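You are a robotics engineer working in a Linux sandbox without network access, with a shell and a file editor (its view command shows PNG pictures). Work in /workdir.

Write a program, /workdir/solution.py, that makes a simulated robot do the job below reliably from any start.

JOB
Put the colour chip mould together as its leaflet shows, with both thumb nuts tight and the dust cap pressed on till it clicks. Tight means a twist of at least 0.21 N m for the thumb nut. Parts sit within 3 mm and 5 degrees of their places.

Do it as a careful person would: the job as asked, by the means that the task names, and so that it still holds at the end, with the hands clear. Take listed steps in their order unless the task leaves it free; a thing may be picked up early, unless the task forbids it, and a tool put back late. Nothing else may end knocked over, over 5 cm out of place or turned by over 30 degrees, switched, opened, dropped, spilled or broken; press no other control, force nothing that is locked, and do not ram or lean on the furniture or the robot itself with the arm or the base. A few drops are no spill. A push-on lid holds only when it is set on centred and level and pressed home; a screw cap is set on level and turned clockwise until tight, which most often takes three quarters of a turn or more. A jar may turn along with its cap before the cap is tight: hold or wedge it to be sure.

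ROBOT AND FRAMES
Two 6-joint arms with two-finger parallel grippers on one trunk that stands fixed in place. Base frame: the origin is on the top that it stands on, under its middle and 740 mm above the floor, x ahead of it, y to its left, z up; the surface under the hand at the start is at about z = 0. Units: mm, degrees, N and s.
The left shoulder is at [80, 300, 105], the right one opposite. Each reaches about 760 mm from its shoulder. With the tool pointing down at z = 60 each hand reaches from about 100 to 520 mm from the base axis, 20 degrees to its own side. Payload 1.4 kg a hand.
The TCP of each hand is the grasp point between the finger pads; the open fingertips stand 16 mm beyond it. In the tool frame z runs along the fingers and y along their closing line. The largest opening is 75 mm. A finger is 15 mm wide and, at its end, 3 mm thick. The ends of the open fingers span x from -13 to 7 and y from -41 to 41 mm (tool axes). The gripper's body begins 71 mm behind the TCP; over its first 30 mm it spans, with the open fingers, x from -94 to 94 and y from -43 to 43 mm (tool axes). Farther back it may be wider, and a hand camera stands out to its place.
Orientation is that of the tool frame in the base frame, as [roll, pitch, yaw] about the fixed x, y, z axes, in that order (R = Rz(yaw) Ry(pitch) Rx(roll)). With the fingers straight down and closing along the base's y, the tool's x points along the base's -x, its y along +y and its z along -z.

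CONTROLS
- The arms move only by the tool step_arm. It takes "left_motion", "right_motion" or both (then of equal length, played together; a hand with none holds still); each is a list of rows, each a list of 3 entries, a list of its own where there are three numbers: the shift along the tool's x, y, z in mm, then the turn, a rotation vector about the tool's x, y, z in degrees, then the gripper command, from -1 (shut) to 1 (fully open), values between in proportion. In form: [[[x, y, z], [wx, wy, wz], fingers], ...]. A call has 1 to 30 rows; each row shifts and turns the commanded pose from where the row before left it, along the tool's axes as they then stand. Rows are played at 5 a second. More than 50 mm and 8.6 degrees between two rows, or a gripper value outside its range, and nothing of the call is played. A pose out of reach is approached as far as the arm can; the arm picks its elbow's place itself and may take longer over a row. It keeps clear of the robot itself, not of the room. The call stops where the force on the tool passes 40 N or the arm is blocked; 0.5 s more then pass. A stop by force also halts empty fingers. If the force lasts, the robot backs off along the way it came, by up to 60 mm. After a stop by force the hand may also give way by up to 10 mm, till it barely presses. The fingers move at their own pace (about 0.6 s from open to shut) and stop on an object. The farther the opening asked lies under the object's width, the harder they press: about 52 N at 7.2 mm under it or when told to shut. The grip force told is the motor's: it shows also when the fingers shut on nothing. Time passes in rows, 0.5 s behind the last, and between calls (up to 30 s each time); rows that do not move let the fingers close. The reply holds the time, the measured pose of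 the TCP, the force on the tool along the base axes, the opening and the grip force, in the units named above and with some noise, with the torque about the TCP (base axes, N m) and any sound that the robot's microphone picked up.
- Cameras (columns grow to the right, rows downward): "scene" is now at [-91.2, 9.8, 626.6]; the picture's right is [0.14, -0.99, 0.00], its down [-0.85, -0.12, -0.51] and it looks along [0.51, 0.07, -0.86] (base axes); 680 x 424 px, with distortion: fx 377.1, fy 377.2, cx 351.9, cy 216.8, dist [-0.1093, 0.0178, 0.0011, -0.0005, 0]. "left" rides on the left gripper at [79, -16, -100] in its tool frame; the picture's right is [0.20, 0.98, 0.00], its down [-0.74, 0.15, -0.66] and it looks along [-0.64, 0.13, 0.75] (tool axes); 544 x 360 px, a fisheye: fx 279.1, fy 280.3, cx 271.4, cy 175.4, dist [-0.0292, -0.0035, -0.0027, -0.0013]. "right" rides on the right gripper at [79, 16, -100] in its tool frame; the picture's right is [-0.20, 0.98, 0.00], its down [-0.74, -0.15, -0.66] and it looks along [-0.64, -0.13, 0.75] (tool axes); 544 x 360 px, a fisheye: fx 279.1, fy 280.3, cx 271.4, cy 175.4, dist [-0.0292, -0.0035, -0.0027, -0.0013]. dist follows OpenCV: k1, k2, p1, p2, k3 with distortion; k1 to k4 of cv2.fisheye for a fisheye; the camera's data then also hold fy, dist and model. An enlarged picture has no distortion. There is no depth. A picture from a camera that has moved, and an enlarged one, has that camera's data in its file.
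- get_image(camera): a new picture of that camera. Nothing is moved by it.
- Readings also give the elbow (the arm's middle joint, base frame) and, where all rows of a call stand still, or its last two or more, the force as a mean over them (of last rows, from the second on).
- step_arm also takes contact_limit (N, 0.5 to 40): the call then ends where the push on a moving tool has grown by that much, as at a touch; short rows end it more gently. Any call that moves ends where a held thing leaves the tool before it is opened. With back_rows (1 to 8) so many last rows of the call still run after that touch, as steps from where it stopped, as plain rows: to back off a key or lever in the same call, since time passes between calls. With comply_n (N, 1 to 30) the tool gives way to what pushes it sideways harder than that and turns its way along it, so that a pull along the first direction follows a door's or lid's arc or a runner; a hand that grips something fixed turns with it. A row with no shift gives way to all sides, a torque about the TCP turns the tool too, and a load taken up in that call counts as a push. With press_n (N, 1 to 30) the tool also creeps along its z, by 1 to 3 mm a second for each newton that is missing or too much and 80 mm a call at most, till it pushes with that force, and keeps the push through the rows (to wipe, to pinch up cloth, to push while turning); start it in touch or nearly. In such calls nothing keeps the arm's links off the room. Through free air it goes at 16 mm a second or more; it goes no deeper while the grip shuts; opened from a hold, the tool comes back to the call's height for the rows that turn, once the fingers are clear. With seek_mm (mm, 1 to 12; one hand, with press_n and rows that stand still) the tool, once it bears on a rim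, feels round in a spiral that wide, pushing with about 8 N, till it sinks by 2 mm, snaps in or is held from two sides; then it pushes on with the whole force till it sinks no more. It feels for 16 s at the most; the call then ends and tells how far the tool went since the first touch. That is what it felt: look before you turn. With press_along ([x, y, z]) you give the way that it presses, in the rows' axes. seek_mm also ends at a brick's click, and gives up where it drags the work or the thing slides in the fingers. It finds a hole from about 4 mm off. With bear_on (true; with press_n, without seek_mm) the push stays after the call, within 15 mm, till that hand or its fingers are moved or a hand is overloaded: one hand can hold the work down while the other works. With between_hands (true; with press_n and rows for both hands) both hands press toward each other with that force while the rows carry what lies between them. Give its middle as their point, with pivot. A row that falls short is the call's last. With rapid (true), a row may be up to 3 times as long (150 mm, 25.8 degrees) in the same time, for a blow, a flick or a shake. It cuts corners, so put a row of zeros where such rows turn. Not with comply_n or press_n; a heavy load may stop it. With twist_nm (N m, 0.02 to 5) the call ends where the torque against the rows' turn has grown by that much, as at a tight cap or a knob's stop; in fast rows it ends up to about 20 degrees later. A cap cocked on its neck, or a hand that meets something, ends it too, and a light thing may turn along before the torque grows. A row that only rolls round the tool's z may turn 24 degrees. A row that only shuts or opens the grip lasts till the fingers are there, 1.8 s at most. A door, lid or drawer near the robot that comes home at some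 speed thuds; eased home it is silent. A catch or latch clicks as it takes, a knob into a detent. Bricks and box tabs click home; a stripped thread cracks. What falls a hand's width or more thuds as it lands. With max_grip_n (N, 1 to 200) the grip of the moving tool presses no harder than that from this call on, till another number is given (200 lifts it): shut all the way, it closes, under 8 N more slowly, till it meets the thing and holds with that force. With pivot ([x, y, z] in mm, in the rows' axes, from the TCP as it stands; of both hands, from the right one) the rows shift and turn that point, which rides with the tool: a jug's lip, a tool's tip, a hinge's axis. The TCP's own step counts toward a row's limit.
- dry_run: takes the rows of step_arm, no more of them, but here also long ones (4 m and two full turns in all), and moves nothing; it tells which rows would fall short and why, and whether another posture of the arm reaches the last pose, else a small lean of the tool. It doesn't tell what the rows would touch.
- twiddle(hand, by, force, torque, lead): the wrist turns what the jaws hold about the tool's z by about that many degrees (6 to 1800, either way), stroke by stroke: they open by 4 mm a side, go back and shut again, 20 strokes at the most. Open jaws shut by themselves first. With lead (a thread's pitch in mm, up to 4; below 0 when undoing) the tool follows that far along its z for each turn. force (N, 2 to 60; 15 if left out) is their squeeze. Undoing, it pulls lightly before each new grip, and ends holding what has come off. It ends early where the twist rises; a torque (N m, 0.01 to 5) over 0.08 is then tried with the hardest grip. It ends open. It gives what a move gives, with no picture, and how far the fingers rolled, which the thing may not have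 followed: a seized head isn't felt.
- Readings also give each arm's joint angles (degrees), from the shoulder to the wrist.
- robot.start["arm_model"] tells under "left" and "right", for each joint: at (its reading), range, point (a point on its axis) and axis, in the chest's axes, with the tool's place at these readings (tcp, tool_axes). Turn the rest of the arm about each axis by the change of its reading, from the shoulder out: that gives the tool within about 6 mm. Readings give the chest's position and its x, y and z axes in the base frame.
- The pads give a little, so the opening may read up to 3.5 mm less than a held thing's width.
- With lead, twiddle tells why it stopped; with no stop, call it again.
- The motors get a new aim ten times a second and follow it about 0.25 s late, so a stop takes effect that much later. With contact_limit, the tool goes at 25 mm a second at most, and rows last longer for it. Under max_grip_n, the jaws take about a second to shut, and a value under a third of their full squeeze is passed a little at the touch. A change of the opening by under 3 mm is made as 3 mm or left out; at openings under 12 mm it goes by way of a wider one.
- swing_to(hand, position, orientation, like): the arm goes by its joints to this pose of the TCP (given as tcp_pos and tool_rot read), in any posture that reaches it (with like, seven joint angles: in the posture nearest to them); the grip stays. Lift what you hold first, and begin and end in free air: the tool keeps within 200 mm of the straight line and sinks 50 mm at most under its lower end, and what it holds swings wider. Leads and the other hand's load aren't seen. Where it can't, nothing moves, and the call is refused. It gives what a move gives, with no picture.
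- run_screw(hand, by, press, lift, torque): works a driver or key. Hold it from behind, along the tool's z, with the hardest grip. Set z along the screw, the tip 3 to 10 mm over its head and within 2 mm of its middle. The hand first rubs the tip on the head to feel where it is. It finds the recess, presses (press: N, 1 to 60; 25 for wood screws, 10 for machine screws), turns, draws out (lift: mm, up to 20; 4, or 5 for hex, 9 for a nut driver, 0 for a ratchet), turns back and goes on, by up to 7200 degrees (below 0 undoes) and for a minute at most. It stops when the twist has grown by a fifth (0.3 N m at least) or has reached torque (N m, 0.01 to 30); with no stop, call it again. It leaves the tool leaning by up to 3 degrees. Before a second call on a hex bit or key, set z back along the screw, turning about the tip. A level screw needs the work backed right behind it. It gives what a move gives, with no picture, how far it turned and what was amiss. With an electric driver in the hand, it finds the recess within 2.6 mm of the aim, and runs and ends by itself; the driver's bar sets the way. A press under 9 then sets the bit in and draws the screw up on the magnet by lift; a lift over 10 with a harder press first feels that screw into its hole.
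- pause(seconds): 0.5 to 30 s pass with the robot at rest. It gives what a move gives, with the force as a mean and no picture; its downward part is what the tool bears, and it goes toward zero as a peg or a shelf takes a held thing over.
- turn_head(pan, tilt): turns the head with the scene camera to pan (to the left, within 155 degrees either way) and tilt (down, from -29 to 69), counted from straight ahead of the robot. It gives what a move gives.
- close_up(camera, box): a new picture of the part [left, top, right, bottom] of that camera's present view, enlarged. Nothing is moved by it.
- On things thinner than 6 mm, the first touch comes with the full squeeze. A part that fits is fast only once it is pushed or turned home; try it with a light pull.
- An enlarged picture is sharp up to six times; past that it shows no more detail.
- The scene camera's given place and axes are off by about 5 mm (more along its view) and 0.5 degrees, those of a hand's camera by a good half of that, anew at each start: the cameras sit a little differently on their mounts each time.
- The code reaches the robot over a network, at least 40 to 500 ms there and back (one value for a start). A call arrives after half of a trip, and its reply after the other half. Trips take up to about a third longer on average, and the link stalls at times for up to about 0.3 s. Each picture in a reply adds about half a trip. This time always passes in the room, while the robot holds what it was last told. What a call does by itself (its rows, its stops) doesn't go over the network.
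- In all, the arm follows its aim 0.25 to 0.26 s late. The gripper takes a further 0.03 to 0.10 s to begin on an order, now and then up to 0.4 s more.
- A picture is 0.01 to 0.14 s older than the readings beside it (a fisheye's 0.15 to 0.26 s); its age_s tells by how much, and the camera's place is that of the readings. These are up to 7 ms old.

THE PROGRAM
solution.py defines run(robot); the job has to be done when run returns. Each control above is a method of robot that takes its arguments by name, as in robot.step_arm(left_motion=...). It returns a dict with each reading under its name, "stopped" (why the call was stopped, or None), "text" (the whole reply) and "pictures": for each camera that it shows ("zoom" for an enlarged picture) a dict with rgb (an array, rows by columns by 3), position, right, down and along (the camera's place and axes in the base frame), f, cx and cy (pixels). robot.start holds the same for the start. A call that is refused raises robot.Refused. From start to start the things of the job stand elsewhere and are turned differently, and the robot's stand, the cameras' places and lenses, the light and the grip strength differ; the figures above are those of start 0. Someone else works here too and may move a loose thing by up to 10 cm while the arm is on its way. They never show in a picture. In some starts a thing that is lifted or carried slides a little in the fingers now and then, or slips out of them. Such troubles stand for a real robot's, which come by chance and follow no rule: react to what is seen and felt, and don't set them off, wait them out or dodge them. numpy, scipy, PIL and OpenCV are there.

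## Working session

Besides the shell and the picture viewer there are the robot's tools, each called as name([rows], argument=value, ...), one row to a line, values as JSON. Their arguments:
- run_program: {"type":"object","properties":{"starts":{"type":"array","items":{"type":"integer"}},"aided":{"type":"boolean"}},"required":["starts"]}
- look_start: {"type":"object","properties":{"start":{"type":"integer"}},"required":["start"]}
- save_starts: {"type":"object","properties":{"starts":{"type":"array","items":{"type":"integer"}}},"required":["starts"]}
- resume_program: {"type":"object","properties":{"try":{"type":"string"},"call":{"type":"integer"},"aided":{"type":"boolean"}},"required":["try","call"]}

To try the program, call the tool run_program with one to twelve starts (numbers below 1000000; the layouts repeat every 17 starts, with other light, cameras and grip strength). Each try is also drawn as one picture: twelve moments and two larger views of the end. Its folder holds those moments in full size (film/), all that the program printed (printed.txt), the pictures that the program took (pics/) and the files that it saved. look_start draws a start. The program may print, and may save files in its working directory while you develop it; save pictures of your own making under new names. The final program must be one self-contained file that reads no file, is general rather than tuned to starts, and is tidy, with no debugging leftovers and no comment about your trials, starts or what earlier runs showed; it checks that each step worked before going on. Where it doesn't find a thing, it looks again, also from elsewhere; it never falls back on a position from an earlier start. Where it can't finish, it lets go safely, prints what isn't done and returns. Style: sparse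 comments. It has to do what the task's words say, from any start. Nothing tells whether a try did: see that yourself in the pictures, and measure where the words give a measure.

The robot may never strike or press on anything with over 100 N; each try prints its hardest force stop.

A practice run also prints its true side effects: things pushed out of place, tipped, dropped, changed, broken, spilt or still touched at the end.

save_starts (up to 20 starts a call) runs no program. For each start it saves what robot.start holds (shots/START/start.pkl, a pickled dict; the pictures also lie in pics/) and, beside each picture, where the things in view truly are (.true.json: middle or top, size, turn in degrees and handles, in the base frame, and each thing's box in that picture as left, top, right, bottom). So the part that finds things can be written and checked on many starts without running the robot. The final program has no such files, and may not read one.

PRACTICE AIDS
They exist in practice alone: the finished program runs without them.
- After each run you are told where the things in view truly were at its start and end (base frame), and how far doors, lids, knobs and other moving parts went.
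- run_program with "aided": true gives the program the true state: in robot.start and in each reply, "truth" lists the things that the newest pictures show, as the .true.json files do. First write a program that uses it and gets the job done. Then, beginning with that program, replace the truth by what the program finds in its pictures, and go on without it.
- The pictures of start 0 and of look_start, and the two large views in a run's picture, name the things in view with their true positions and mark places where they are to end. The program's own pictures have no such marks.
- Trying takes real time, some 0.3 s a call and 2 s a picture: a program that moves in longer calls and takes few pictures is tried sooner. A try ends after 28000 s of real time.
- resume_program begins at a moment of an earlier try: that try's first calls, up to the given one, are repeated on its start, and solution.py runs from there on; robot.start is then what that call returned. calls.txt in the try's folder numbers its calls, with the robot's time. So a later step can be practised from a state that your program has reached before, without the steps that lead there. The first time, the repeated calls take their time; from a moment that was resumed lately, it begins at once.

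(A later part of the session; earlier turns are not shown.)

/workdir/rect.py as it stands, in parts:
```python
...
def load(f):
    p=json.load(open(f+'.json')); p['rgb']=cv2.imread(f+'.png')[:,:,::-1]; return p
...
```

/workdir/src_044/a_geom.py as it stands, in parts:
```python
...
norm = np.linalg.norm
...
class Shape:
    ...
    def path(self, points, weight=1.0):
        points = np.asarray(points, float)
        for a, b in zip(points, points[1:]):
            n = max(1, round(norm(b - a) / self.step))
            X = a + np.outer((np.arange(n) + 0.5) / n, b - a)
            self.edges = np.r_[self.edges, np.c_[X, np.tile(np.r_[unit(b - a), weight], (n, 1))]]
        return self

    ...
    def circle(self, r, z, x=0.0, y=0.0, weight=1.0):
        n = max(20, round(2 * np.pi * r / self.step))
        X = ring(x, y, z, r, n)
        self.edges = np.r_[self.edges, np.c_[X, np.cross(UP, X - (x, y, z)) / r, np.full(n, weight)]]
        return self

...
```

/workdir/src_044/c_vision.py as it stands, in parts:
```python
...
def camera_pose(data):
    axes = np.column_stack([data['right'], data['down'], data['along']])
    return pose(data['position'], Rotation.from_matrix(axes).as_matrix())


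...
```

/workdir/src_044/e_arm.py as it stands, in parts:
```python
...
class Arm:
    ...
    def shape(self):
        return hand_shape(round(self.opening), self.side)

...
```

```bash
cd /workdir && awk '$2>1640 && $2<2150' runs/045_start258/calls.txt | awk '{printf "%s:%s:%s ", $1,$2,substr($4,1,5)} END{print ""}' | fold -w 220; ls runs/045_start258/pics | sed -n '1,6p'; ls runs/045_start258/pics | grep -v json | tail -250 | tr '\n' ' ' | fold -w 220
```

```text
1063:1643.6:step_ 1064:1644.6:step_ 1065:1650.8:step_ 1066:1651.0:close 1067:1652.5:step_ 1068:1653.5:step_ 1069:1655.3:step_ 1070:1659.6:step_ 1071:1660.6:step_ 1072:1664.8:step_ 1073:1664.9:close 1074:1666.5:step_ 1075
:1667.5:step_ 1076:1668.7:step_ 1077:1670.2:step_ 1078:1671.6:step_ 1079:1673.0:step_ 1080:1674.4:step_ 1081:1675.8:step_ 1082:1677.4:step_ 1083:1678.8:step_ 1084:1680.2:step_ 1085:1681.5:step_ 1086:1682.7:step_ 1087:168
3.9:step_ 1088:1685.1:step_ 1089:1686.3:step_ 1090:1687.5:step_ 1091:1688.8:step_ 1092:1690.0:step_ 1093:1691.0:step_ 1094:1692.6:step_ 1095:1692.7:close 1096:1693.7:dry_r 1097:1694.8:step_ 1098:1694.9:dry_r 1099:1701.6:
step_ 1100:1702.5:step_ 1101:1702.5:close 1102:1704.3:step_ 1103:1705.3:step_ 1104:1706.3:step_ 1105:1707.4:step_ 1106:1708.6:step_ 1107:1710.0:step_ 1108:1711.3:step_ 1109:1712.5:step_ 1110:1714.2:step_ 1111:1714.3:clos
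e 1112:1715.2:dry_r 1113:1716.3:step_ 1114:1716.4:dry_r 1115:1719.4:step_ 1116:1719.5:close 1117:1721.6:step_ 1118:1722.6:step_ 1119:1723.7:step_ 1120:1724.7:step_ 1121:1725.9:step_ 1122:1727.3:step_ 1123:1728.5:step_ 11
24:1729.7:step_ 1125:1731.0:step_ 1126:1732.2:step_ 1127:1733.4:step_ 1128:1734.7:step_ 1129:1736.3:step_ 1130:1736.4:close 1131:1737.5:dry_r 1132:1737.7:dry_r 1133:1739.1:step_ 1134:1745.8:step_ 1135:1747.2:step_ 1136:1
748.8:step_ 1137:1749.1:dry_r 1138:1749.2:dry_r 1139:1753.3:step_ 1140:1754.3:step_ 1141:1754.4:close 1142:1755.5:dry_r 1143:1756.7:step_ 1144:1757.8:step_ 1145:1758.8:step_ 1146:1758.9:close 1147:1760.4:step_ 1148:1761.
4:step_ 1149:1762.4:step_ 1150:1763.7:step_ 1151:1765.3:step_ 1152:1765.4:close 1153:1765.8:dry_r 1154:1772.4:step_ 1155:1773.2:step_ 1156:1773.4:close 1157:1775.3:step_ 1158:1776.4:step_ 1159:1777.4:step_ 1160:1777.5:cl
ose 1161:1779.0:step_ 1162:1780.1:step_ 1163:1781.5:step_ 1164:1782.7:step_ 1165:1784.5:step_ 1166:1786.2:step_ 1167:1787.8:step_ 1168:1789.2:step_ 1169:1790.6:step_ 1170:1791.7:step_ 1171:1792.9:step_ 1172:1795.1:step_ 
1173:1795.2:close 1174:1796.1:dry_r 1175:1796.2:dry_r 1176:1802.7:step_ 1177:1803.9:step_ 1178:1804.0:close 1179:1808.0:step_ 1180:1810.0:step_ 1181:1810.1:dry_r 1182:1811.6:step_ 1183:1817.2:step_ 1184:1818.8:step_ 1185
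:1819.9:turn_ 1186:1820.0:get_i 1187:1820.2:close 1188:1820.4:close 1189:1820.6:close 1190:1820.8:close 1191:1821.0:close 1192:1821.2:close 1193:1821.6:close 1194:1821.8:close 1195:1822.0:close 1196:1822.1:close 1197:182
2.3:close 1198:1825.6:dry_r 1199:1825.8:dry_r 1200:1827.2:step_ 1201:1831.2:step_ 1202:1832.7:step_ 1203:1833.7:step_ 1204:1833.8:close 1205:1836.1:dry_r 1206:1837.3:step_ 1207:1838.3:step_ 1208:1839.5:step_ 1209:1839.7:
close 1210:1840.9:step_ 1211:1841.9:step_ 1212:1843.0:step_ 1213:1844.2:step_ 1214:1845.8:step_ 1215:1845.9:close 1216:1846.7:dry_r 1217:1847.9:step_ 1218:1854.3:step_ 1219:1855.8:step_ 1220:1855.9:close 1221:1858.5:step
_ 1222:1859.5:step_ 1223:1859.6:close 1224:1862.1:step_ 1225:1863.3:step_ 1226:1864.3:step_ 1227:1865.8:step_ 1228:1867.4:step_ 1229:1868.8:step_ 1230:1869.8:step_ 1231:1871.0:step_ 1232:1873.3:step_ 1233:1873.4:close 12
34:1874.8:dry_r 1235:1875.0:dry_r 1236:1875.2:dry_r 1237:1875.3:dry_r 1238:1875.4:dry_r 1239:1875.6:dry_r 1240:1877.4:step_ 1241:1884.1:step_ 1242:1887.3:step_ 1243:1888.9:step_ 1244:1889.8:dry_r 1245:1889.9:dry_r 1246:1
890.1:dry_r 1247:1890.2:dry_r 1248:1890.3:dry_r 1249:1890.5:dry_r 1250:1892.1:step_ 1251:1896.6:step_ 1252:1898.0:step_ 1253:1899.0:step_ 1254:1899.1:close 1255:1901.3:step_ 1256:1903.1:step_ 1257:1903.2:dry_r 1258:1904.
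7:step_ 1259:1908.9:step_ 1260:1910.5:step_ 1261:1911.6:turn_ 1262:1911.7:get_i 1263:1911.9:close 1264:1912.1:close 1265:1912.3:close 1266:1912.5:close 1267:1912.7:close 1268:1912.8:close 1269:1913.6:dry_r 1270:1913.7:dr
y_r 1271:1913.9:dry_r 1272:1917.3:step_ 1273:1917.4:close 1274:1918.3:dry_r 1275:1919.7:step_ 1276:1923.1:step_ 1277:1924.7:step_ 1278:1924.9:dry_r 1279:1925.0:dry_r 1280:1925.2:dry_r 1281:1926.8:step_ 1282:1931.2:step_ 
1283:1932.7:step_ 1284:1932.8:close 1285:1934.4:dry_r 1286:1934.5:dry_r 1287:1934.6:dry_r 1288:1934.8:dry_r 1289:1934.9:dry_r 1290:1935.0:dry_r 1291:1935.1:dry_r 1292:1935.3:dry_r 1293:1935.4:dry_r 1294:1935.6:dry_r 1295
:1935.7:dry_r 1296:1935.8:dry_r 1297:1935.9:dry_r 1298:1936.1:dry_r 1299:1936.2:dry_r 1300:1936.3:dry_r 1301:1936.5:dry_r 1302:1936.6:dry_r 1303:1936.7:dry_r 1304:1936.8:dry_r 1305:1937.0:dry_r 1306:1937.1:dry_r 1307:193
7.2:dry_r 1308:1937.4:dry_r 1309:1937.5:dry_r 1310:1937.6:dry_r 1311:1937.8:dry_r 1312:1937.9:dry_r 1313:1938.0:dry_r 1314:1938.2:dry_r 1315:1938.4:dry_r 1316:1938.5:dry_r 1317:1938.7:dry_r 1318:1938.8:dry_r 1319:1938.9:
dry_r 1320:1939.0:dry_r 1321:1939.2:dry_r 1322:1939.3:dry_r 1323:1939.4:dry_r 1324:1939.6:dry_r 1325:1939.7:dry_r 1326:1939.8:dry_r 1327:1940.0:dry_r 1328:1940.1:dry_r 1329:1940.2:dry_r 1330:1940.3:dry_r 1331:1940.5:dry_
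r 1332:1940.6:dry_r 1333:1940.8:dry_r 1334:1942.2:step_ 1335:1946.6:step_ 1336:1948.2:step_ 1337:1949.2:dry_r 1338:1949.4:dry_r 1339:1949.5:dry_r 1340:1949.6:dry_r 1341:1949.7:dry_r 1342:1949.9:dry_r 1343:1950.0:dry_r 13
44:1950.1:dry_r 1345:1950.2:dry_r 1346:1950.4:dry_r 1347:1950.5:dry_r 1348:1950.6:dry_r 1349:1950.8:dry_r 1350:1950.9:dry_r 1351:1951.0:dry_r 1352:1951.1:dry_r 1353:1951.2:dry_r 1354:1951.4:dry_r 1355:1951.5:dry_r 1356:1
951.6:dry_r 1357:1951.8:dry_r 1358:1951.9:dry_r 1359:1952.0:dry_r 1360:1952.2:dry_r 1361:1952.3:dry_r 1362:1952.4:dry_r 1363:1952.5:dry_r 1364:1952.7:dry_r 1365:1952.8:dry_r 1366:1952.9:dry_r 1367:1953.0:dry_r 1368:1953.
2:dry_r 1369:1953.3:dry_r 1370:1953.4:dry_r 1371:1953.5:dry_r 1372:1953.7:dry_r 1373:1953.8:dry_r 1374:1953.9:dry_r 1375:1954.0:dry_r 1376:1954.2:dry_r 1377:1954.3:dry_r 1378:1954.4:dry_r 1379:1954.6:dry_r 1380:1954.7:dr
y_r 1381:1954.8:dry_r 1382:1955.0:dry_r 1383:1955.1:dry_r 1384:1955.2:dry_r 1385:1955.4:dry_r 1386:1955.5:dry_r 1387:1955.6:dry_r 1388:1955.7:dry_r 1389:1956.9:turn_ 1390:1957.0:get_i 1391:1957.2:close 1392:1957.4:close 
1393:1957.6:close 1394:1957.8:close 1395:1957.9:close 1396:1958.2:close 1397:1958.9:dry_r 1398:1959.0:dry_r 1399:1963.0:step_ 1400:1963.1:close 1401:1963.4:dry_r 1402:1964.8:step_ 1403:1968.9:step_ 1404:1970.5:step_ 1405
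:1970.6:dry_r 1406:1970.8:dry_r 1407:1970.9:dry_r 1408:1977.5:step_ 1409:1978.8:step_ 1410:1978.9:close 1411:1979.2:dry_r 1412:1984.8:step_ 1413:1984.9:close 1414:1985.3:dry_r 1415:1986.9:step_ 1416:1993.6:step_ 1417:199
4.4:step_ 1418:1996.0:step_ 1419:1996.1:dry_r 1420:1996.2:dry_r 1421:1999.3:step_ 1422:1999.5:close 1423:2000.6:dry_r 1424:2004.2:step_ 1425:2004.3:close 1426:2004.6:dry_r 1427:2006.0:step_ 1428:2010.5:step_ 1429:2012.1:
step_ 1430:2012.2:dry_r 1431:2016.0:step_ 1432:2016.2:close 1433:2016.5:dry_r 1434:2016.6:dry_r 1435:2016.9:dry_r 1436:2018.9:step_ 1437:2023.5:step_ 1438:2025.3:step_ 1439:2025.4:close 1440:2027.4:dry_r 1441:2027.5:dry_
r 1442:2027.6:dry_r 1443:2027.7:dry_r 1444:2027.9:dry_r 1445:2028.0:dry_r 1446:2028.1:dry_r 1447:2028.3:dry_r 1448:2028.4:dry_r 1449:2028.5:dry_r 1450:2028.6:dry_r 1451:2028.8:dry_r 1452:2028.9:dry_r 1453:2029.0:dry_r 14
54:2029.2:dry_r 1455:2029.3:dry_r 1456:2029.4:dry_r 1457:2029.5:dry_r 1458:2029.6:dry_r 1459:2029.8:dry_r 1460:2029.9:dry_r 1461:2030.0:dry_r 1462:2030.2:dry_r 1463:2030.3:dry_r 1464:2030.4:dry_r 1465:2030.5:dry_r 1466:2
030.7:dry_r 1467:2030.8:dry_r 1468:2031.0:dry_r 1469:2031.1:dry_r 1470:2031.2:dry_r 1471:2031.3:dry_r 1472:2031.5:dry_r 1473:2031.6:dry_r 1474:2031.7:dry_r 1475:2031.8:dry_r 1476:2032.0:dry_r 1477:2032.1:dry_r 1478:2032.
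2:dry_r 1479:2032.3:dry_r 1480:2032.5:dry_r 1481:2032.6:dry_r 1482:2032.7:dry_r 1483:2032.9:dry_r 1484:2033.0:dry_r 1485:2033.1:dry_r 1486:2033.3:dry_r 1487:2033.4:dry_r 1488:2033.5:dry_r 1489:2033.7:dry_r 1490:2033.8:dr
y_r 1491:2033.9:dry_r 1492:2034.1:dry_r 1493:2035.6:step_ 1494:2039.7:step_ 1495:2041.3:step_ 1496:2042.4:dry_r 1497:2042.5:dry_r 1498:2042.6:dry_r 1499:2042.8:dry_r 1500:2042.9:dry_r 1501:2043.0:dry_r 1502:2043.2:dry_r 
1503:2043.3:dry_r 1504:2043.4:dry_r 1505:2043.5:dry_r 1506:2043.7:dry_r 1507:2043.8:dry_r 1508:2044.0:dry_r 1509:2044.1:dry_r 1510:2044.2:dry_r 1511:2044.3:dry_r 1512:2044.5:dry_r 1513:2044.6:dry_r 1514:2044.7:dry_r 1515
:2044.9:dry_r 1516:2045.0:dry_r 1517:2045.1:dry_r 1518:2045.2:dry_r 1519:2045.4:dry_r 1520:2045.5:dry_r 1521:2045.6:dry_r 1522:2045.8:dry_r 1523:2045.9:dry_r 1524:2046.0:dry_r 1525:2046.1:dry_r 1526:2046.3:dry_r 1527:204
6.4:dry_r 1528:2046.5:dry_r 1529:2046.6:dry_r 1530:2046.8:dry_r 1531:2046.9:dry_r 1532:2047.0:dry_r 1533:2047.2:dry_r 1534:2047.3:dry_r 1535:2047.4:dry_r 1536:2047.6:dry_r 1537:2047.7:dry_r 1538:2047.8:dry_r 1539:2047.9:
dry_r 1540:2048.0:dry_r 1541:2048.2:dry_r 1542:2048.3:dry_r 1543:2048.4:dry_r 1544:2048.5:dry_r 1545:2048.7:dry_r 1546:2048.8:dry_r 1547:2048.9:dry_r 1548:2049.1:dry_r 1549:2049.2:dry_r 1550:2049.3:dry_r 1551:2049.5:dry_
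r 1552:2049.6:dry_r 1553:2049.7:dry_r 1554:2049.9:dry_r 1555:2051.0:turn_ 1556:2051.1:get_i 1557:2051.3:close 1558:2051.5:close 1559:2051.7:close 1560:2051.9:close 1561:2052.1:close 1562:2052.2:close 1563:2053.1:dry_r 15
64:2053.2:dry_r 1565:2057.0:step_ 1566:2057.1:close 1567:2057.4:dry_r 1568:2062.2:step_ 1569:2062.4:close 1570:2062.7:dry_r 1571:2067.9:step_ 1572:2068.1:close 1573:2069.7:dry_r 1574:2069.8:dry_r 1575:2069.9:dry_r 1576:2
070.1:dry_r 1577:2070.2:dry_r 1578:2070.3:dry_r 1579:2070.5:dry_r 1580:2070.6:dry_r 1581:2070.7:dry_r 1582:2070.8:dry_r 1583:2071.0:dry_r 1584:2071.1:dry_r 1585:2071.2:dry_r 1586:2071.3:dry_r 1587:2071.5:dry_r 1588:2071.
6:dry_r 1589:2071.7:dry_r 1590:2071.8:dry_r 1591:2072.0:dry_r 1592:2072.1:dry_r 1593:2072.2:dry_r 1594:2072.4:dry_r 1595:2072.5:dry_r 1596:2072.7:dry_r 1597:2072.8:dry_r 1598:2072.9:dry_r 1599:2073.0:dry_r 1600:2073.2:dr
y_r 1601:2075.0:step_ 1602:2081.6:step_ 1603:2083.3:step_ 1604:2084.9:step_ 1605:2085.6:dry_r 1606:2085.8:dry_r 1607:2085.9:dry_r 1608:2086.0:dry_r 1609:2086.1:dry_r 1610:2086.3:dry_r 1611:2086.4:dry_r 1612:2086.5:dry_r 
1613:2086.7:dry_r 1614:2086.8:dry_r 1615:2086.9:dry_r 1616:2087.0:dry_r 1617:2087.2:dry_r 1618:2087.3:dry_r 1619:2087.4:dry_r 1620:2087.6:dry_r 1621:2087.7:dry_r 1622:2087.8:dry_r 1623:2087.9:dry_r 1624:2088.1:dry_r 1625
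:2088.2:dry_r 1626:2088.3:dry_r 1627:2088.5:dry_r 1628:2088.6:dry_r 1629:2088.7:dry_r 1630:2088.9:dry_r 1631:2089.0:dry_r 1632:2089.1:dry_r 1633:2089.3:dry_r 1634:2089.4:dry_r 1635:2089.5:dry_r 1636:2089.7:dry_r 1637:208
9.8:dry_r 1638:2090.0:dry_r 1639:2091.1:turn_ 1640:2091.2:get_i 1641:2091.4:close 1642:2091.6:close 1643:2091.7:close 1644:2091.9:close 1645:2092.1:close 1646:2092.3:close 1647:2093.1:dry_r 1648:2093.2:dry_r 1649:2093.4:
dry_r 1650:2099.2:step_ 1651:2099.3:close 1652:2099.9:dry_r 1653:2103.7:step_ 1654:2103.8:close 1655:2104.1:dry_r 1656:2105.6:step_ 1657:2112.3:step_ 1658:2113.5:step_ 1659:2115.1:step_ 1660:2115.2:dry_r 1661:2115.4:dry_
r 1662:2115.6:dry_r 1663:2122.2:step_ 1664:2126.6:step_ 1665:2126.8:close 1666:2127.1:dry_r 1667:2128.9:step_ 1668:2135.6:step_ 1669:2139.8:step_ 1670:2141.4:step_ 1671:2141.6:dry_r 1672:2145.4:step_ 1673:2145.5:close 16
74:2145.8:dry_r 1675:2147.5:step_ 
000_left.json
000_left.png
000_right.json
000_right.png
000_scene.json
000_scene.png
265_zoom.png 2668_zoom.png 2671_zoom.png 2680_zoom.png 2683_zoom.png 2690_zoom.png 2697_zoom.png 273_zoom.png 279_zoom.png 2819_scene.png 2820_zoom.png 2821_zoom.png 2822_zoom.png 2823_zoom.png 2824_zoom.png 2825_zoom.pn
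g 2829_zoom.png 2832_zoom.png 2836_zoom.png 2891_scene.png 2892_zoom.png 2893_zoom.png 2894_zoom.png 2895_zoom.png 2896_zoom.png 2897_zoom.png 289_zoom.png 2902_zoom.png 2905_zoom.png 2915_zoom.png 2923_zoom.png 2926_zoo
m.png 2930_zoom.png 2941_zoom.png 294_zoom.png 298_zoom.png 3057_scene.png 3058_zoom.png 3059_zoom.png 3060_zoom.png 3061_zoom.png 3062_zoom.png 3063_zoom.png 3067_zoom.png 3079_zoom.png 3083_zoom.png 3092_zoom.png 3096_
zoom.png 3108_zoom.png 3111_zoom.png 3120_zoom.png 3127_zoom.png 312_zoom.png 3131_zoom.png 3141_zoom.png 3149_zoom.png 3156_zoom.png 3160_zoom.png 3170_zoom.png 3176_zoom.png 3186_zoom.png 3189_zoom.png 3195_zoom.png 32
01_zoom.png 3204_zoom.png 3209_zoom.png 3218_scene.png 3219_zoom.png 3220_zoom.png 3221_zoom.png 3222_zoom.png 3223_zoom.png 3224_zoom.png 3229_zoom.png 322_zoom.png 3240_zoom.png 330_zoom.png 3350_scene.png 3351_zoom.pn
g 3352_zoom.png 3353_zoom.png 3354_zoom.png 3355_zoom.png 3356_zoom.png 3362_zoom.png 3369_zoom.png 3372_zoom.png 3381_zoom.png 3384_zoom.png 338_zoom.png 3391_zoom.png 3398_zoom.png 342_zoom.png 3514_scene.png 3515_zoom
.png 3516_zoom.png 3517_zoom.png 3518_zoom.png 3519_zoom.png 3520_zoom.png 3526_zoom.png 3534_zoom.png 3538_zoom.png 3548_zoom.png 3551_zoom.png 3559_zoom.png 355_zoom.png 3562_zoom.png 3569_zoom.png 3580_zoom.png 3588_z
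oom.png 360_zoom.png 367_zoom.png 3704_scene.png 3705_zoom.png 3706_zoom.png 3707_zoom.png 3708_zoom.png 3709_zoom.png 370_zoom.png 3710_zoom.png 3715_zoom.png 3718_zoom.png 3727_zoom.png 3734_zoom.png 3741_zoom.png 3750
_zoom.png 3753_zoom.png 375_zoom.png 3761_zoom.png 3769_zoom.png 3781_zoom.png 3785_zoom.png 3794_zoom.png 390_zoom.png 3910_scene.png 3911_zoom.png 3912_zoom.png 3913_zoom.png 3914_zoom.png 3915_zoom.png 3916_zoom.png 3
920_zoom.png 3927_zoom.png 3937_zoom.png 3943_zoom.png 3951_zoom.png 3956_zoom.png 395_zoom.png 3965_zoom.png 400_zoom.png 4069_scene.png 4070_zoom.png 4071_zoom.png 4072_zoom.png 4073_zoom.png 4074_zoom.png 4075_zoom.pn
g 4079_zoom.png 4082_zoom.png 4086_zoom.png 408_zoom.png 4090_zoom.png 4094_zoom.png 4101_zoom.png 4105_zoom.png 4113_zoom.png 411_zoom.png 415_zoom.png 425_zoom.png 436_zoom.png 442_zoom.png 449_zoom.png 455_zoom.png 46
5_zoom.png 470_zoom.png 477_zoom.png 483_zoom.png 503_zoom.png 508_zoom.png 513_zoom.png 516_zoom.png 520_zoom.png 529_zoom.png 535_zoom.png 542_zoom.png 547_zoom.png 553_zoom.png 555_zoom.png 565_zoom.png 573_zoom.png 5
80_zoom.png 589_zoom.png 592_zoom.png 595_zoom.png 604_zoom.png 607_zoom.png 622_zoom.png 628_zoom.png 637_zoom.png 640_zoom.png 645_zoom.png 659_zoom.png 664_zoom.png 670_zoom.png 675_zoom.png 680_zoom.png 684_zoom.png 
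696_zoom.png 703_zoom.png 709_zoom.png 717_zoom.png 720_zoom.png 740_zoom.png 745_zoom.png 752_zoom.png 755_zoom.png 758_zoom.png 769_zoom.png 774_zoom.png 783_zoom.png 789_zoom.png 795_zoom.png 803_zoom.png 809_zoom.png
 815_zoom.png 821_zoom.png 828_zoom.png 834_zoom.png 842_zoom.png 849_zoom.png 856_zoom.png 863_zoom.png 870_zoom.png 877_zoom.png 885_zoom.png 893_zoom.png 901_zoom.png 908_zoom.png 915_zoom.png 923_zoom.png 932_zoom.pn
g 940_zoom.png 947_zoom.png 955_zoom.png 962_zoom.png 970_zoom.png 978_zoom.png 986_zoom.png 994_zoom.png 
```

```bash
cd /workdir && cat src/g_look.py
```

```text
# ---------------------------------------------------------------- finding things

class Lost(Failed):
    """A part is not where it was believed to be."""

    def __init__(self, part):
        super().__init__(f'the {part.kind.name} is not where it was')
        self.part = part


class Missed(Lost):
    """The fingers have not found a part, which may still lie there."""


class Lookout:
    """Knows the things in the room and finds them."""

    def __init__(self, robot):
        self.robot, self.belief = robot, Belief()
        self.head = Head(robot, self.belief)
        self.arms = [Arm(robot, name, self.belief) for name in ('left', 'right')]
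        self.things = []
        self.misled = defaultdict(list)   # by kind: where one was lost, and how likely it had been a phantom
        self.board = self.bolster = None
        self.add(STAND, np.eye(4), 0, 0)

    def add(self, kind, T, shifts, turns):
        self.things.append(Thing(self.belief, kind, T, spread(T, shifts, turns)))
        return self.things[-1]

    def forget(self, thing):
        for other in [other for other in self.things if other.parent is thing]:
            self.forget(other)
        self.things.remove(thing)
        self.misled[thing.kind].append((thing.T[:3, 3], 0.3 if thing.sighted and thing.misses < 3 else 1))

    def room(self):
        return self.things[1:]

    def mould(self):
        """The bolster and the parts that sit on it."""
        return [self.bolster] + [thing for thing in self.things if isinstance(thing.parent, Thing)]

    def loose(self, *kinds):
        return [thing for thing in self.things if thing.kind in kinds and not thing.parent]

    def missing(self, kind):
        return kind.count - sum(thing.kind is kind for thing in self.things)

    @staticmethod
    def outline(thing, margin=0.0):
        points = thing.shape.points
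        return apply(thing.T, corners(points.min(0) - margin, points.max(0) + margin))

    def screen(self, view, thing, apart=()):
        """Notes in the view what may hide this thing."""
        hands = [arm for arm in self.arms if arm is view.camera and (thing is None or thing.kind is not FINGERS)]
        view.block([other for other in hands + self.things[1:] if other not in (thing, *apart)])

    def observe(self, thing, view, least=0.55):
        """Fits the thing where it is expected and learns from it if the picture bears it out."""
        self.screen(view, thing)
        fit = self.belief.match(thing, view)
        good = fit.score > least and fit.surprise < 40
        if good:
            self.belief.learn(thing, view, fit)
        return good

    def floor(self, point, part=None):
        """The height of the highest top that lies under a point."""
        plumb = point - np.outer(range(0, 60, 3), UP)
        return max((apply(thing.T, solid.points)[:, 2].max() for thing in self.things[1:]
                    if thing is not part and (thing.parent or thing.kind in (BOARD, BOLSTER, PLATE))
                    for solid in thing.shape.solids if solid.distance(apply(inv(thing.T), plumb)).min() < 0.5),
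                   default=0.0)

    def floors(self, point, part=None):
        """The heights that a part may rest at here: the top under the point, and the bottom of the pocket."""
        top = self.floor(point, part)
        pocket = self.bolster and (np.abs(apply(inv(self.bolster.T), (*point[:2], top))) < (47, 22, 8)).all()
        return [top, top - 12] if pocket else [top]

    def settle(self, part, T, view, doubt):
        """Takes the part to be at T, but resting on what lies under it."""
        kind = part.kind
        if kind.turned:
            T = max(T @ kind.alike[::24], key=lambda T: T[2, 2])
            T = pose(T[:3, 3]) @ spin(z=np.degrees(np.arctan2(T[1, 2], T[0, 2]))) @ spin(y=angle(T[:3, 2], UP))
        up = max([*T[:3, :3].T, *-T[:3, :3].T], key=lambda v: v[2])
        flat = angle(up, UP) < 4
        if flat:
            T = pose(T[:3, 3], swing(up, UP) @ T[:3, :3])
        levels = [level for point in T[:3, 3] + ring(0, 0, 0, doubt + 4, 8) for level in self.floors(point, part)]
        if kind is PLATE:
            levels = [max(self.floor(apply(T, (x, 0, 0)), part) for x in range(-70, 71, 5))]
        sunk = min((level - kind.bottom(T) for level in levels), key=abs)
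        rests = abs(sunk) < doubt + 5 or kind.bottom(T) < min(BOARD_TOP, *levels)
        if rests:
            T = pose(view.at_height(T[:3, 3], T[2, 3] + sunk), T[:3, :3])
        upward = (0.6 if flat else 1.2) if rests and np.ptp(levels) < 2 else 4
        part.put(T, spread(T, (doubt, doubt, upward), (0.4, 0.4, 4) if flat else 4))
        self.belief.fade(part.shrink, 0, kind.pallor ** 2)

    def guesses(self, kind, view, point, floor):
        """All the ways that a part may lie on that floor and be seen at this point; at a ledge it may be tipped."""
        stances = kind.stances
        around = ring(0, 0, 0, 0.8 * kind.radius, 8)
        levels = np.array([self.floor(point * (1, 1, 0) + p + (floor + 12) * UP) for p in around])
        if not kind.turned and 2 < np.ptp(levels) < 15:
            tip = pose(R=turn(550 / kind.radius * unit(np.cross(levels @ around, UP))))
            stances = stances + [raised(tip @ T, levels.min() - floor - kind.bottom(tip @ T)) for T in stances]
        return [pose(view.at_height(point, floor + T[2, 3]), T[:3, :3]) for T in stances]

    def align_board(self, view):
        """Shifts the board and the leaflet to where a hand's camera sees the board's edges."""
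        board, before = self.board, self.board.T
        board.put(before, spread(before, (6, 6, 0), 0))
        self.screen(view, board)
        fit = self.belief.match(board, view)
        if fit.score > 0.65 and fit.seen > 40 and fit.surprise < 20:
            self.belief.learn(board, view, fit)
            for leaflet in self.loose(LEAFLET):
                leaflet.put(board.T @ shift(LEAFLET_FOOT, (inv(before) @ leaflet.T)[1, 3], 2), 0)

    def inspect(self, arm, part):
        """Finds from close by how a loose part lies, and whether a missing one lies near it."""
        kind, at = part.kind, part.T[:3, 3]
        view = arm.look(at + corners([-kind.radius - 25] * 3, [kind.radius + 25] * 3) * (1, 1, 0.3))
        if np.abs(np.abs(apply(inv(self.board.T), at)) - BOARD.half)[:2].min() < kind.radius + 20:
            self.align_board(view)
        self.screen(view, part)
        hits = sweep(kind, kind.shape, [part.T, *self.guesses(kind, view, at, kind.bottom(part.T))], view, 20, 15)
        part.loosen((3, 3, 1), 2)
        fit = polish(kind, kind.shape, hits, view, self.belief.match(part, view))
        if not self.plausible(kind, fit, view, [other for other in self.loose(*PARTS[1:]) if other is not part]):
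            raise Lost(part)
        self.settle(part, fit.T, view, 4)
        twins = [other.T[:3, 3] for other in self.things if other.kind is kind and other is not part]
        if not self.observe(part, view) or any(norm(part.T[:3, 3] - p) < 2 * kind.half.min() - 2 for p in twins):
            raise Lost(part)
        part.sighted = True
        for other in PARTS[1:]:
            self.scan(other, [view], least=0.68)

    def plausible(self, kind, fit, view, others):
        """Whether a fit has clear edges and the right colour, and isn't just the robot or one of the others."""
        body = view.cover([apply(fit.T, solid.points) for solid in kind.shape.solids])
        free = ~(view.cover([points for thing in others for points in thing.bodies()]) | self.robot_in(view, 0))[body]
        return (fit.score > 0.5 and fit.seen > 2.5 * kind.radius and free.mean() > 0.4
                and view.tints[kind.colour][body][free].mean() > (0.1 if fit.score > 0.8 else 0.3))

    def robot_in(self, view, margin):
        """A mask of where the robot itself shows."""
        bodies = [body for arm in self.arms for body in arm.bodies()[-7 * (arm is view.camera):]]
        return view.cover(bodies + self.things[0].bodies(), margin)

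    def shown(self, view, points, margin):
        """Which of the points a view shows from well above, with a margin of so many pixels."""
        self.screen(view, None)
        eye, uv = view.eye[:3, 3], view.pixels(points)
        good = view.inside(uv, margin) & (unit(eye - points)[:, 2] > 0.6)
        good[good] = ~self.robot_in(view, margin)[tuple(uv[good, ::-1].astype(int).T)]
        for solid, back in view.blockers:
            good &= ~solid.hides(apply(back, eye), apply(back, points), 0)
        return good

    def hideouts(self, kind):
        """Points all over the table, and the odds that a missing part lies at each."""
        grid = np.array(list(product(range(-270, 181, 30), range(-450, 451, 30), [90])))
        points = apply(self.board.T, grid)
        points[:, 2] = [self.floor(point - 25 * UP) + 10 for point in points]
        odds = np.exp(-norm(np.maximum(np.abs(grid) - BOARD.half, 0)[:, :2], axis=1) / 80)
        for spot in [spot for spot, doubt in self.misled[kind] if doubt < 1][-1:]:
            odds += 5 * np.exp(-(norm((points - spot)[:, :2], axis=1) / 120) ** 2)
        free = np.min([solid.distance(apply(inv(thing.T), points))
                       for thing in self.things for solid in thing.shape.solids], 0) > 5
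        return points, odds * free

    def seeds(self, kind, view, strict):
        """Points, each with the floor under it, where edges of this kind's colour are not yet explained."""
        scale = view.scale(view.at_height(view.eye[:3, 3] + view.eye[:3, 2], 10))
        bodies = [body for thing in self.room() for body in thing.bodies()
                  if thing.kind is LEAFLET or strict and not (kind is BOLSTER and thing in self.mould())]
        tint = cv2.dilate(view.tints[kind.colour].astype(np.uint8), np.ones((5, 5))) > 0
        unexplained = tint & ~view.cover(bodies, 3 * scale) & ~self.robot_in(view, 3 * scale)
        found = []
        for uv in view.knots(unexplained, (2 + 0.7 * kind.half[1]) * scale)[:12]:
            ray = view.ray(uv)
            if ray[2] < -0.3:
                line = [view.at_height(view.eye[:3, 3] + ray, z) for z in range(75, 9, -5)]
                point = next((p for p in line if p[2] < self.floor(p) + 12), line[-1])
                if -30 < point[0] < 540 and abs(point[1] - self.board.T[1, 3]) < 500:
                    levels = [min(self.floor(point), BOARD_TOP)] if kind is BOLSTER else self.floors(point)
                    found += [(point, level) for level in levels]
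        return found

    def candidates(self, kind, shape, views, strict):
        """Fits of this kind with their views, the best first; places that have misled before count less."""
        def merit(entry):
            fit, view = entry
            doubts = sum(doubt for spot, doubt in self.misled[kind] if norm(fit.T[:3, 3] - spot) < 20)
            return fit.evidence - (0.12 if view.camera is self.head else 0.07) * doubts * fit.seen

        def whole(fit, view):
            return fit.seen and view.inside(view.pixels(apply(fit.T, shape.points))).mean() > (0.6 if kind.radius > 50 else 0.9)

        seeds, found = [], []
        for view in views:
            self.screen(view, None, self.mould() if kind is BOLSTER else ())
            seeds += [(np.abs(view.pixels(point) / view.size - 0.5).max(), point, floor, view)
                      for point, floor in self.seeds(kind, view, strict)]
        seeds.sort(key=lambda seed: seed[0])
        for i, (_, point, floor, view) in enumerate(seeds):
            if all(seed[3] is view or norm(seed[1] - point) > 0.4 * kind.radius for seed in seeds[:i]):
                hits = sweep(kind, shape, self.guesses(kind, view, point, floor), view, 0.75 * kind.radius + 4)
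                found.append((polish(kind, shape, hits[:6], view, fully=False), hits, view))
        best = []
        for fit, hits, view in sorted(found, key=lambda entry: -entry[0].seen * (entry[0].score - 0.3)):
            near = 0.6 * kind.radius * view.scale(fit.T[:3, 3])
            if whole(fit, view) and len(best) < 2 * kind.count + 2 and all(
                    norm(np.diff(view.pixels([fit.T[:3, 3], other.T[:3, 3]]), axis=0)) > near for other, _ in best):
                best.append((polish(kind, shape, [fit.T, *hits[6:]], view), view))
        return [entry for entry in sorted(best, key=merit, reverse=True) if merit(entry) > 0 and whole(*entry)]

    def scan(self, kind, views, strict=True, least=0.56):
        """Adds the missing parts of this kind that the views show; unless strict, also on or before other things."""
        least += 0.03 * sum(doubt == 1 for _, doubt in self.misled[kind])
        for fit, view in self.candidates(kind, kind.shape, views, strict) if self.missing(kind) else ():
            others = self.loose(*PARTS[1:]) + [thing for thing in self.mould() if strict or thing.kind is kind]
            others += self.loose(BOARD, PLATE, CLOTH) * strict
            if self.missing(kind) and fit.score > least and self.plausible(kind, fit, view, others):
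                part = self.add(kind, fit.T, 0, 0)
                self.settle(part, fit.T, view, 10)
                self.observe(part, view, 0.5)

    def tiles(self):
        """Close-ups from the head that cover the table round the board."""
        return [self.head.look(apply(self.board.T, corners((-130, -140, 0), (130, 140, 50)) + (x, y, 0)))
                for x in (-185, 75) for y in (-260, 0, 260)]

    def scan_closely(self, kinds, tiles):
        """Scans the sharpest close-ups of all that the tiles leave unexplained."""
        views = []
        for point, _ in [seed for kind in kinds for tile in tiles for seed in self.seeds(kind, tile, True)]:
            if not any(view.inside(view.pixels(point), 90).all() for view in views):
                views.append(self.head.look([point]))
        for kind in kinds:
            self.scan(kind, tiles if kind is PLATE else views)

    def locate_bolster(self, views):
        """Finds the bolster with all that it carries."""
        shape = bolster_shape()
        for thing in self.mould()[1:]:
            shape.join(thing.shape, inv(self.bolster.T) @ thing.T)
        for fit, view in self.candidates(BOLSTER, shape, views, True)[:1]:
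            if fit.score > 0.55:
                known, self.bolster = self.bolster, self.bolster or self.add(BOLSTER, fit.T, 0, 0)
                T = min(fit.T @ BOLSTER.alike, key=lambda T: norm(twist_to(T, self.bolster.T)[3:]))
                if not known or norm(twist_to(T, known.T)) > 18:
                    self.settle(self.bolster, T, view, 10)
                self.observe(self.bolster, view, 0.45)
                return True
        return False

    def locate_board(self, view):
        patches = view.patches('blue', BOARD_TOP)
        if patches:
            middle, size, yaw = cv2.minAreaRect(patches[0])
            T = shift(*middle) @ spin(z=(yaw + 90 * (size[0] > size[1]) + 90) % 180 - 90)
            self.board = self.board or self.add(BOARD, T, 0, 0)
            self.board.put(T, spread(T, (8, 12, 0), (0, 0, 1.5)))
        return bool(patches)

    def locate_cloths(self, view):
        """Notes the heaps of cloth beside the board as mounds."""
        for rim in view.patches('orange', 0):
            foot = np.c_[rim, np.zeros(len(rim))]
            cone = Solid(np.r_[view.at_height(foot, -50), view.at_height(foot, 150)])
            tower = Solid(np.r_[foot - 50 * UP, foot + 150 * UP])
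            grid = np.array(list(product(*map(np.linspace, rim.min(0), rim.max(0)), (0, 35, 70))))
            mound = grid[np.maximum(cone.distance(grid), tower.distance(grid)) < -2 - grid[:, 2] ** 2 / 330]
            if mound[:, 2].any():
                self.add(CLOTH, np.eye(4), 0, 0).shape = Shape(4.0, [Solid(mound)])

    def free_spots(self, part):
        """A few places on the board that lie well clear of everything."""
        probe = Shape(1.0, [block((-1, -1, 0), (1, 1, 1))])
        grid = [apply(self.board.T, (x, y, 15)) for x in range(-105, 106, 30) for y in range(-270, 271, 30)]
        others = [thing for thing in self.things[1:] if thing is not part]
        shapes = [(Shape(1.0, thing.shape.solids[thing is self.board:]), thing.T) for thing in others]
        free = np.array([min(gap(probe, pose(p), shape, T, 70) for shape, T in shapes) for p in grid])
        merit = np.where(free > part.kind.radius + 12, free - 0.1 * norm(grid - self.bolster.T[:3, 3], axis=1), -np.inf)
        spots = []
        while len(spots) < 5 and np.isfinite(merit.max()):
            spots.append(grid[merit.argmax()][:2])
            merit[norm(np.array(grid)[:, :2] - spots[-1], axis=1) < 80] = -np.inf
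        return spots
```

```bash
cd /workdir && cat > tvis.py <<'EOF'
import sys,glob,json,os,numpy as np,cv2
run=sys.argv[1]; P=np.array(list(map(float,sys.argv[2:5]))); lo=int(sys.argv[5]); hi=int(sys.argv[6])
fs=sorted(glob.glob(f'runs/{run}/pics/*.png'),key=lambda f:int(os.path.basename(f).split('_')[0]))
out=[]
for f in fs:
    n=int(os.path.basename(f).split('_')[0])
    if not lo<=n<=hi or not os.path.exists(f[:-4]+'.json'): continue
    j=json.load(open(f[:-4]+'.json'))
    if n==lo or not out and False: pass
    try:
        d=P-np.array(j['position']); z=d@np.array(j['along'])
        u=j['cx']+j['f']*(d@np.array(j['right']))/z; v=j['cy']+j['f']*(d@np.array(j['down']))/z
    except KeyError:
        print(j); break
    im=cv2.imread(f)
    if z>0 and 0<u<im.shape[1] and 0<v<im.shape[0]:
        out.append((n,f,u,v,j['position']))
print(len(out)); print([(o[0],np.round(o[4]).astype(int).tolist()) for o in out][:60])
tiles=[]
seen=[]
for n,f,u,v,p in out:
    if any(np.linalg.norm(np.array(p)-q)<15 for q in seen): continue
    seen.append(np.array(p))
    im=cv2.imread(f); cv2.circle(im,(int(u),int(v)),30,(0,255,0),2); cv2.putText(im,str(n),(5,30),0,1,(0,255,255),2)
    tiles.append(cv2.resize(im,(420,280)))
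tiles=tiles[:12]
while len(tiles)%3: tiles.append(np.zeros_like(tiles[0]))
cv2.imwrite('v/a.png',np.vstack([np.hstack(tiles[i:i+3]) for i in range(0,len(tiles),3)]))
EOF
python3 tvis.py 045_start258 114 -353 8 1233 4200; cat show.py
```

```text
81
[(1245, [-92, 3, 626]), (1246, [-92, 3, 626]), (1252, [-92, 3, 626]), (1321, [-92, 3, 626]), (1322, [-92, 3, 626]), (1343, [140, -352, 187]), (1449, [-92, 3, 626]), (1450, [-92, 3, 626]), (1498, [119, -400, 195]), (1615, [-92, 3, 626]), (1616, [-92, 3, 626]), (1631, [364, 82, 208]), (1699, [-92, 3, 626]), (1700, [-92, 3, 626]), (1773, [119, -402, 196]), (1896, [-92, 3, 626]), (1897, [-92, 3, 626]), (1918, [127, -229, 194]), (1933, [67, 112, 220]), (1971, [181, -215, 219]), (1989, [106, -373, 183]), (2085, [-92, 3, 626]), (2086, [-92, 3, 626]), (2108, [-14, -87, 210]), (2111, [235, 288, 225]), (2133, [169, -95, 169]), (2143, [143, 161, 200]), (2213, [-92, 3, 626]), (2214, [-92, 3, 626]), (2243, [106, -374, 183]), (2355, [-92, 3, 626]), (2356, [-92, 3, 626]), (2378, [268, 260, 225]), (2409, [39, -400, 193]), (2427, [-31, 89, 215]), (2438, [88, -218, 183]), (2454, [157, 188, 263]), (2466, [-6, 73, 220]), (2469, [275, 231, 226]), (2506, [107, -374, 181]), (2514, [-92, 3, 626]), (2515, [-92, 3, 626]), (2536, [177, -354, 200]), (2648, [-92, 3, 626]), (2649, [-92, 3, 626]), (2697, [120, -402, 196]), (2819, [-92, 3, 626]), (2820, [-92, 3, 626]), (2836, [206, 48, 220]), (2891, [-92, 3, 626]), (2892, [-92, 3, 626]), (2941, [120, -402, 194]), (3057, [-92, 3, 626]), (3058, [-92, 3, 626]), (3079, [-17, -85, 209]), (3120, [88, -218, 183]), (3131, [-5, 74, 219]), (3149, [119, -402, 194]), (3218, [-92, 3, 626]), (3219, [-92, 3, 626])]
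import sys,glob
from dev import *
d=sorted(glob.glob('runs/%s*'%sys.argv[1]))[-1]
ims=[cv2.imread('%s/o%03d.jpg'%(d,int(n)))[:,:,::-1] for n in sys.argv[2:]]
n=len(ims);cols=min(n,4 if n>6 or n==4 else 3)
montage(ims,'v/a.png',cols,scale=min(1,1700/(cols*max(i.shape[1] for i in ims))))
```

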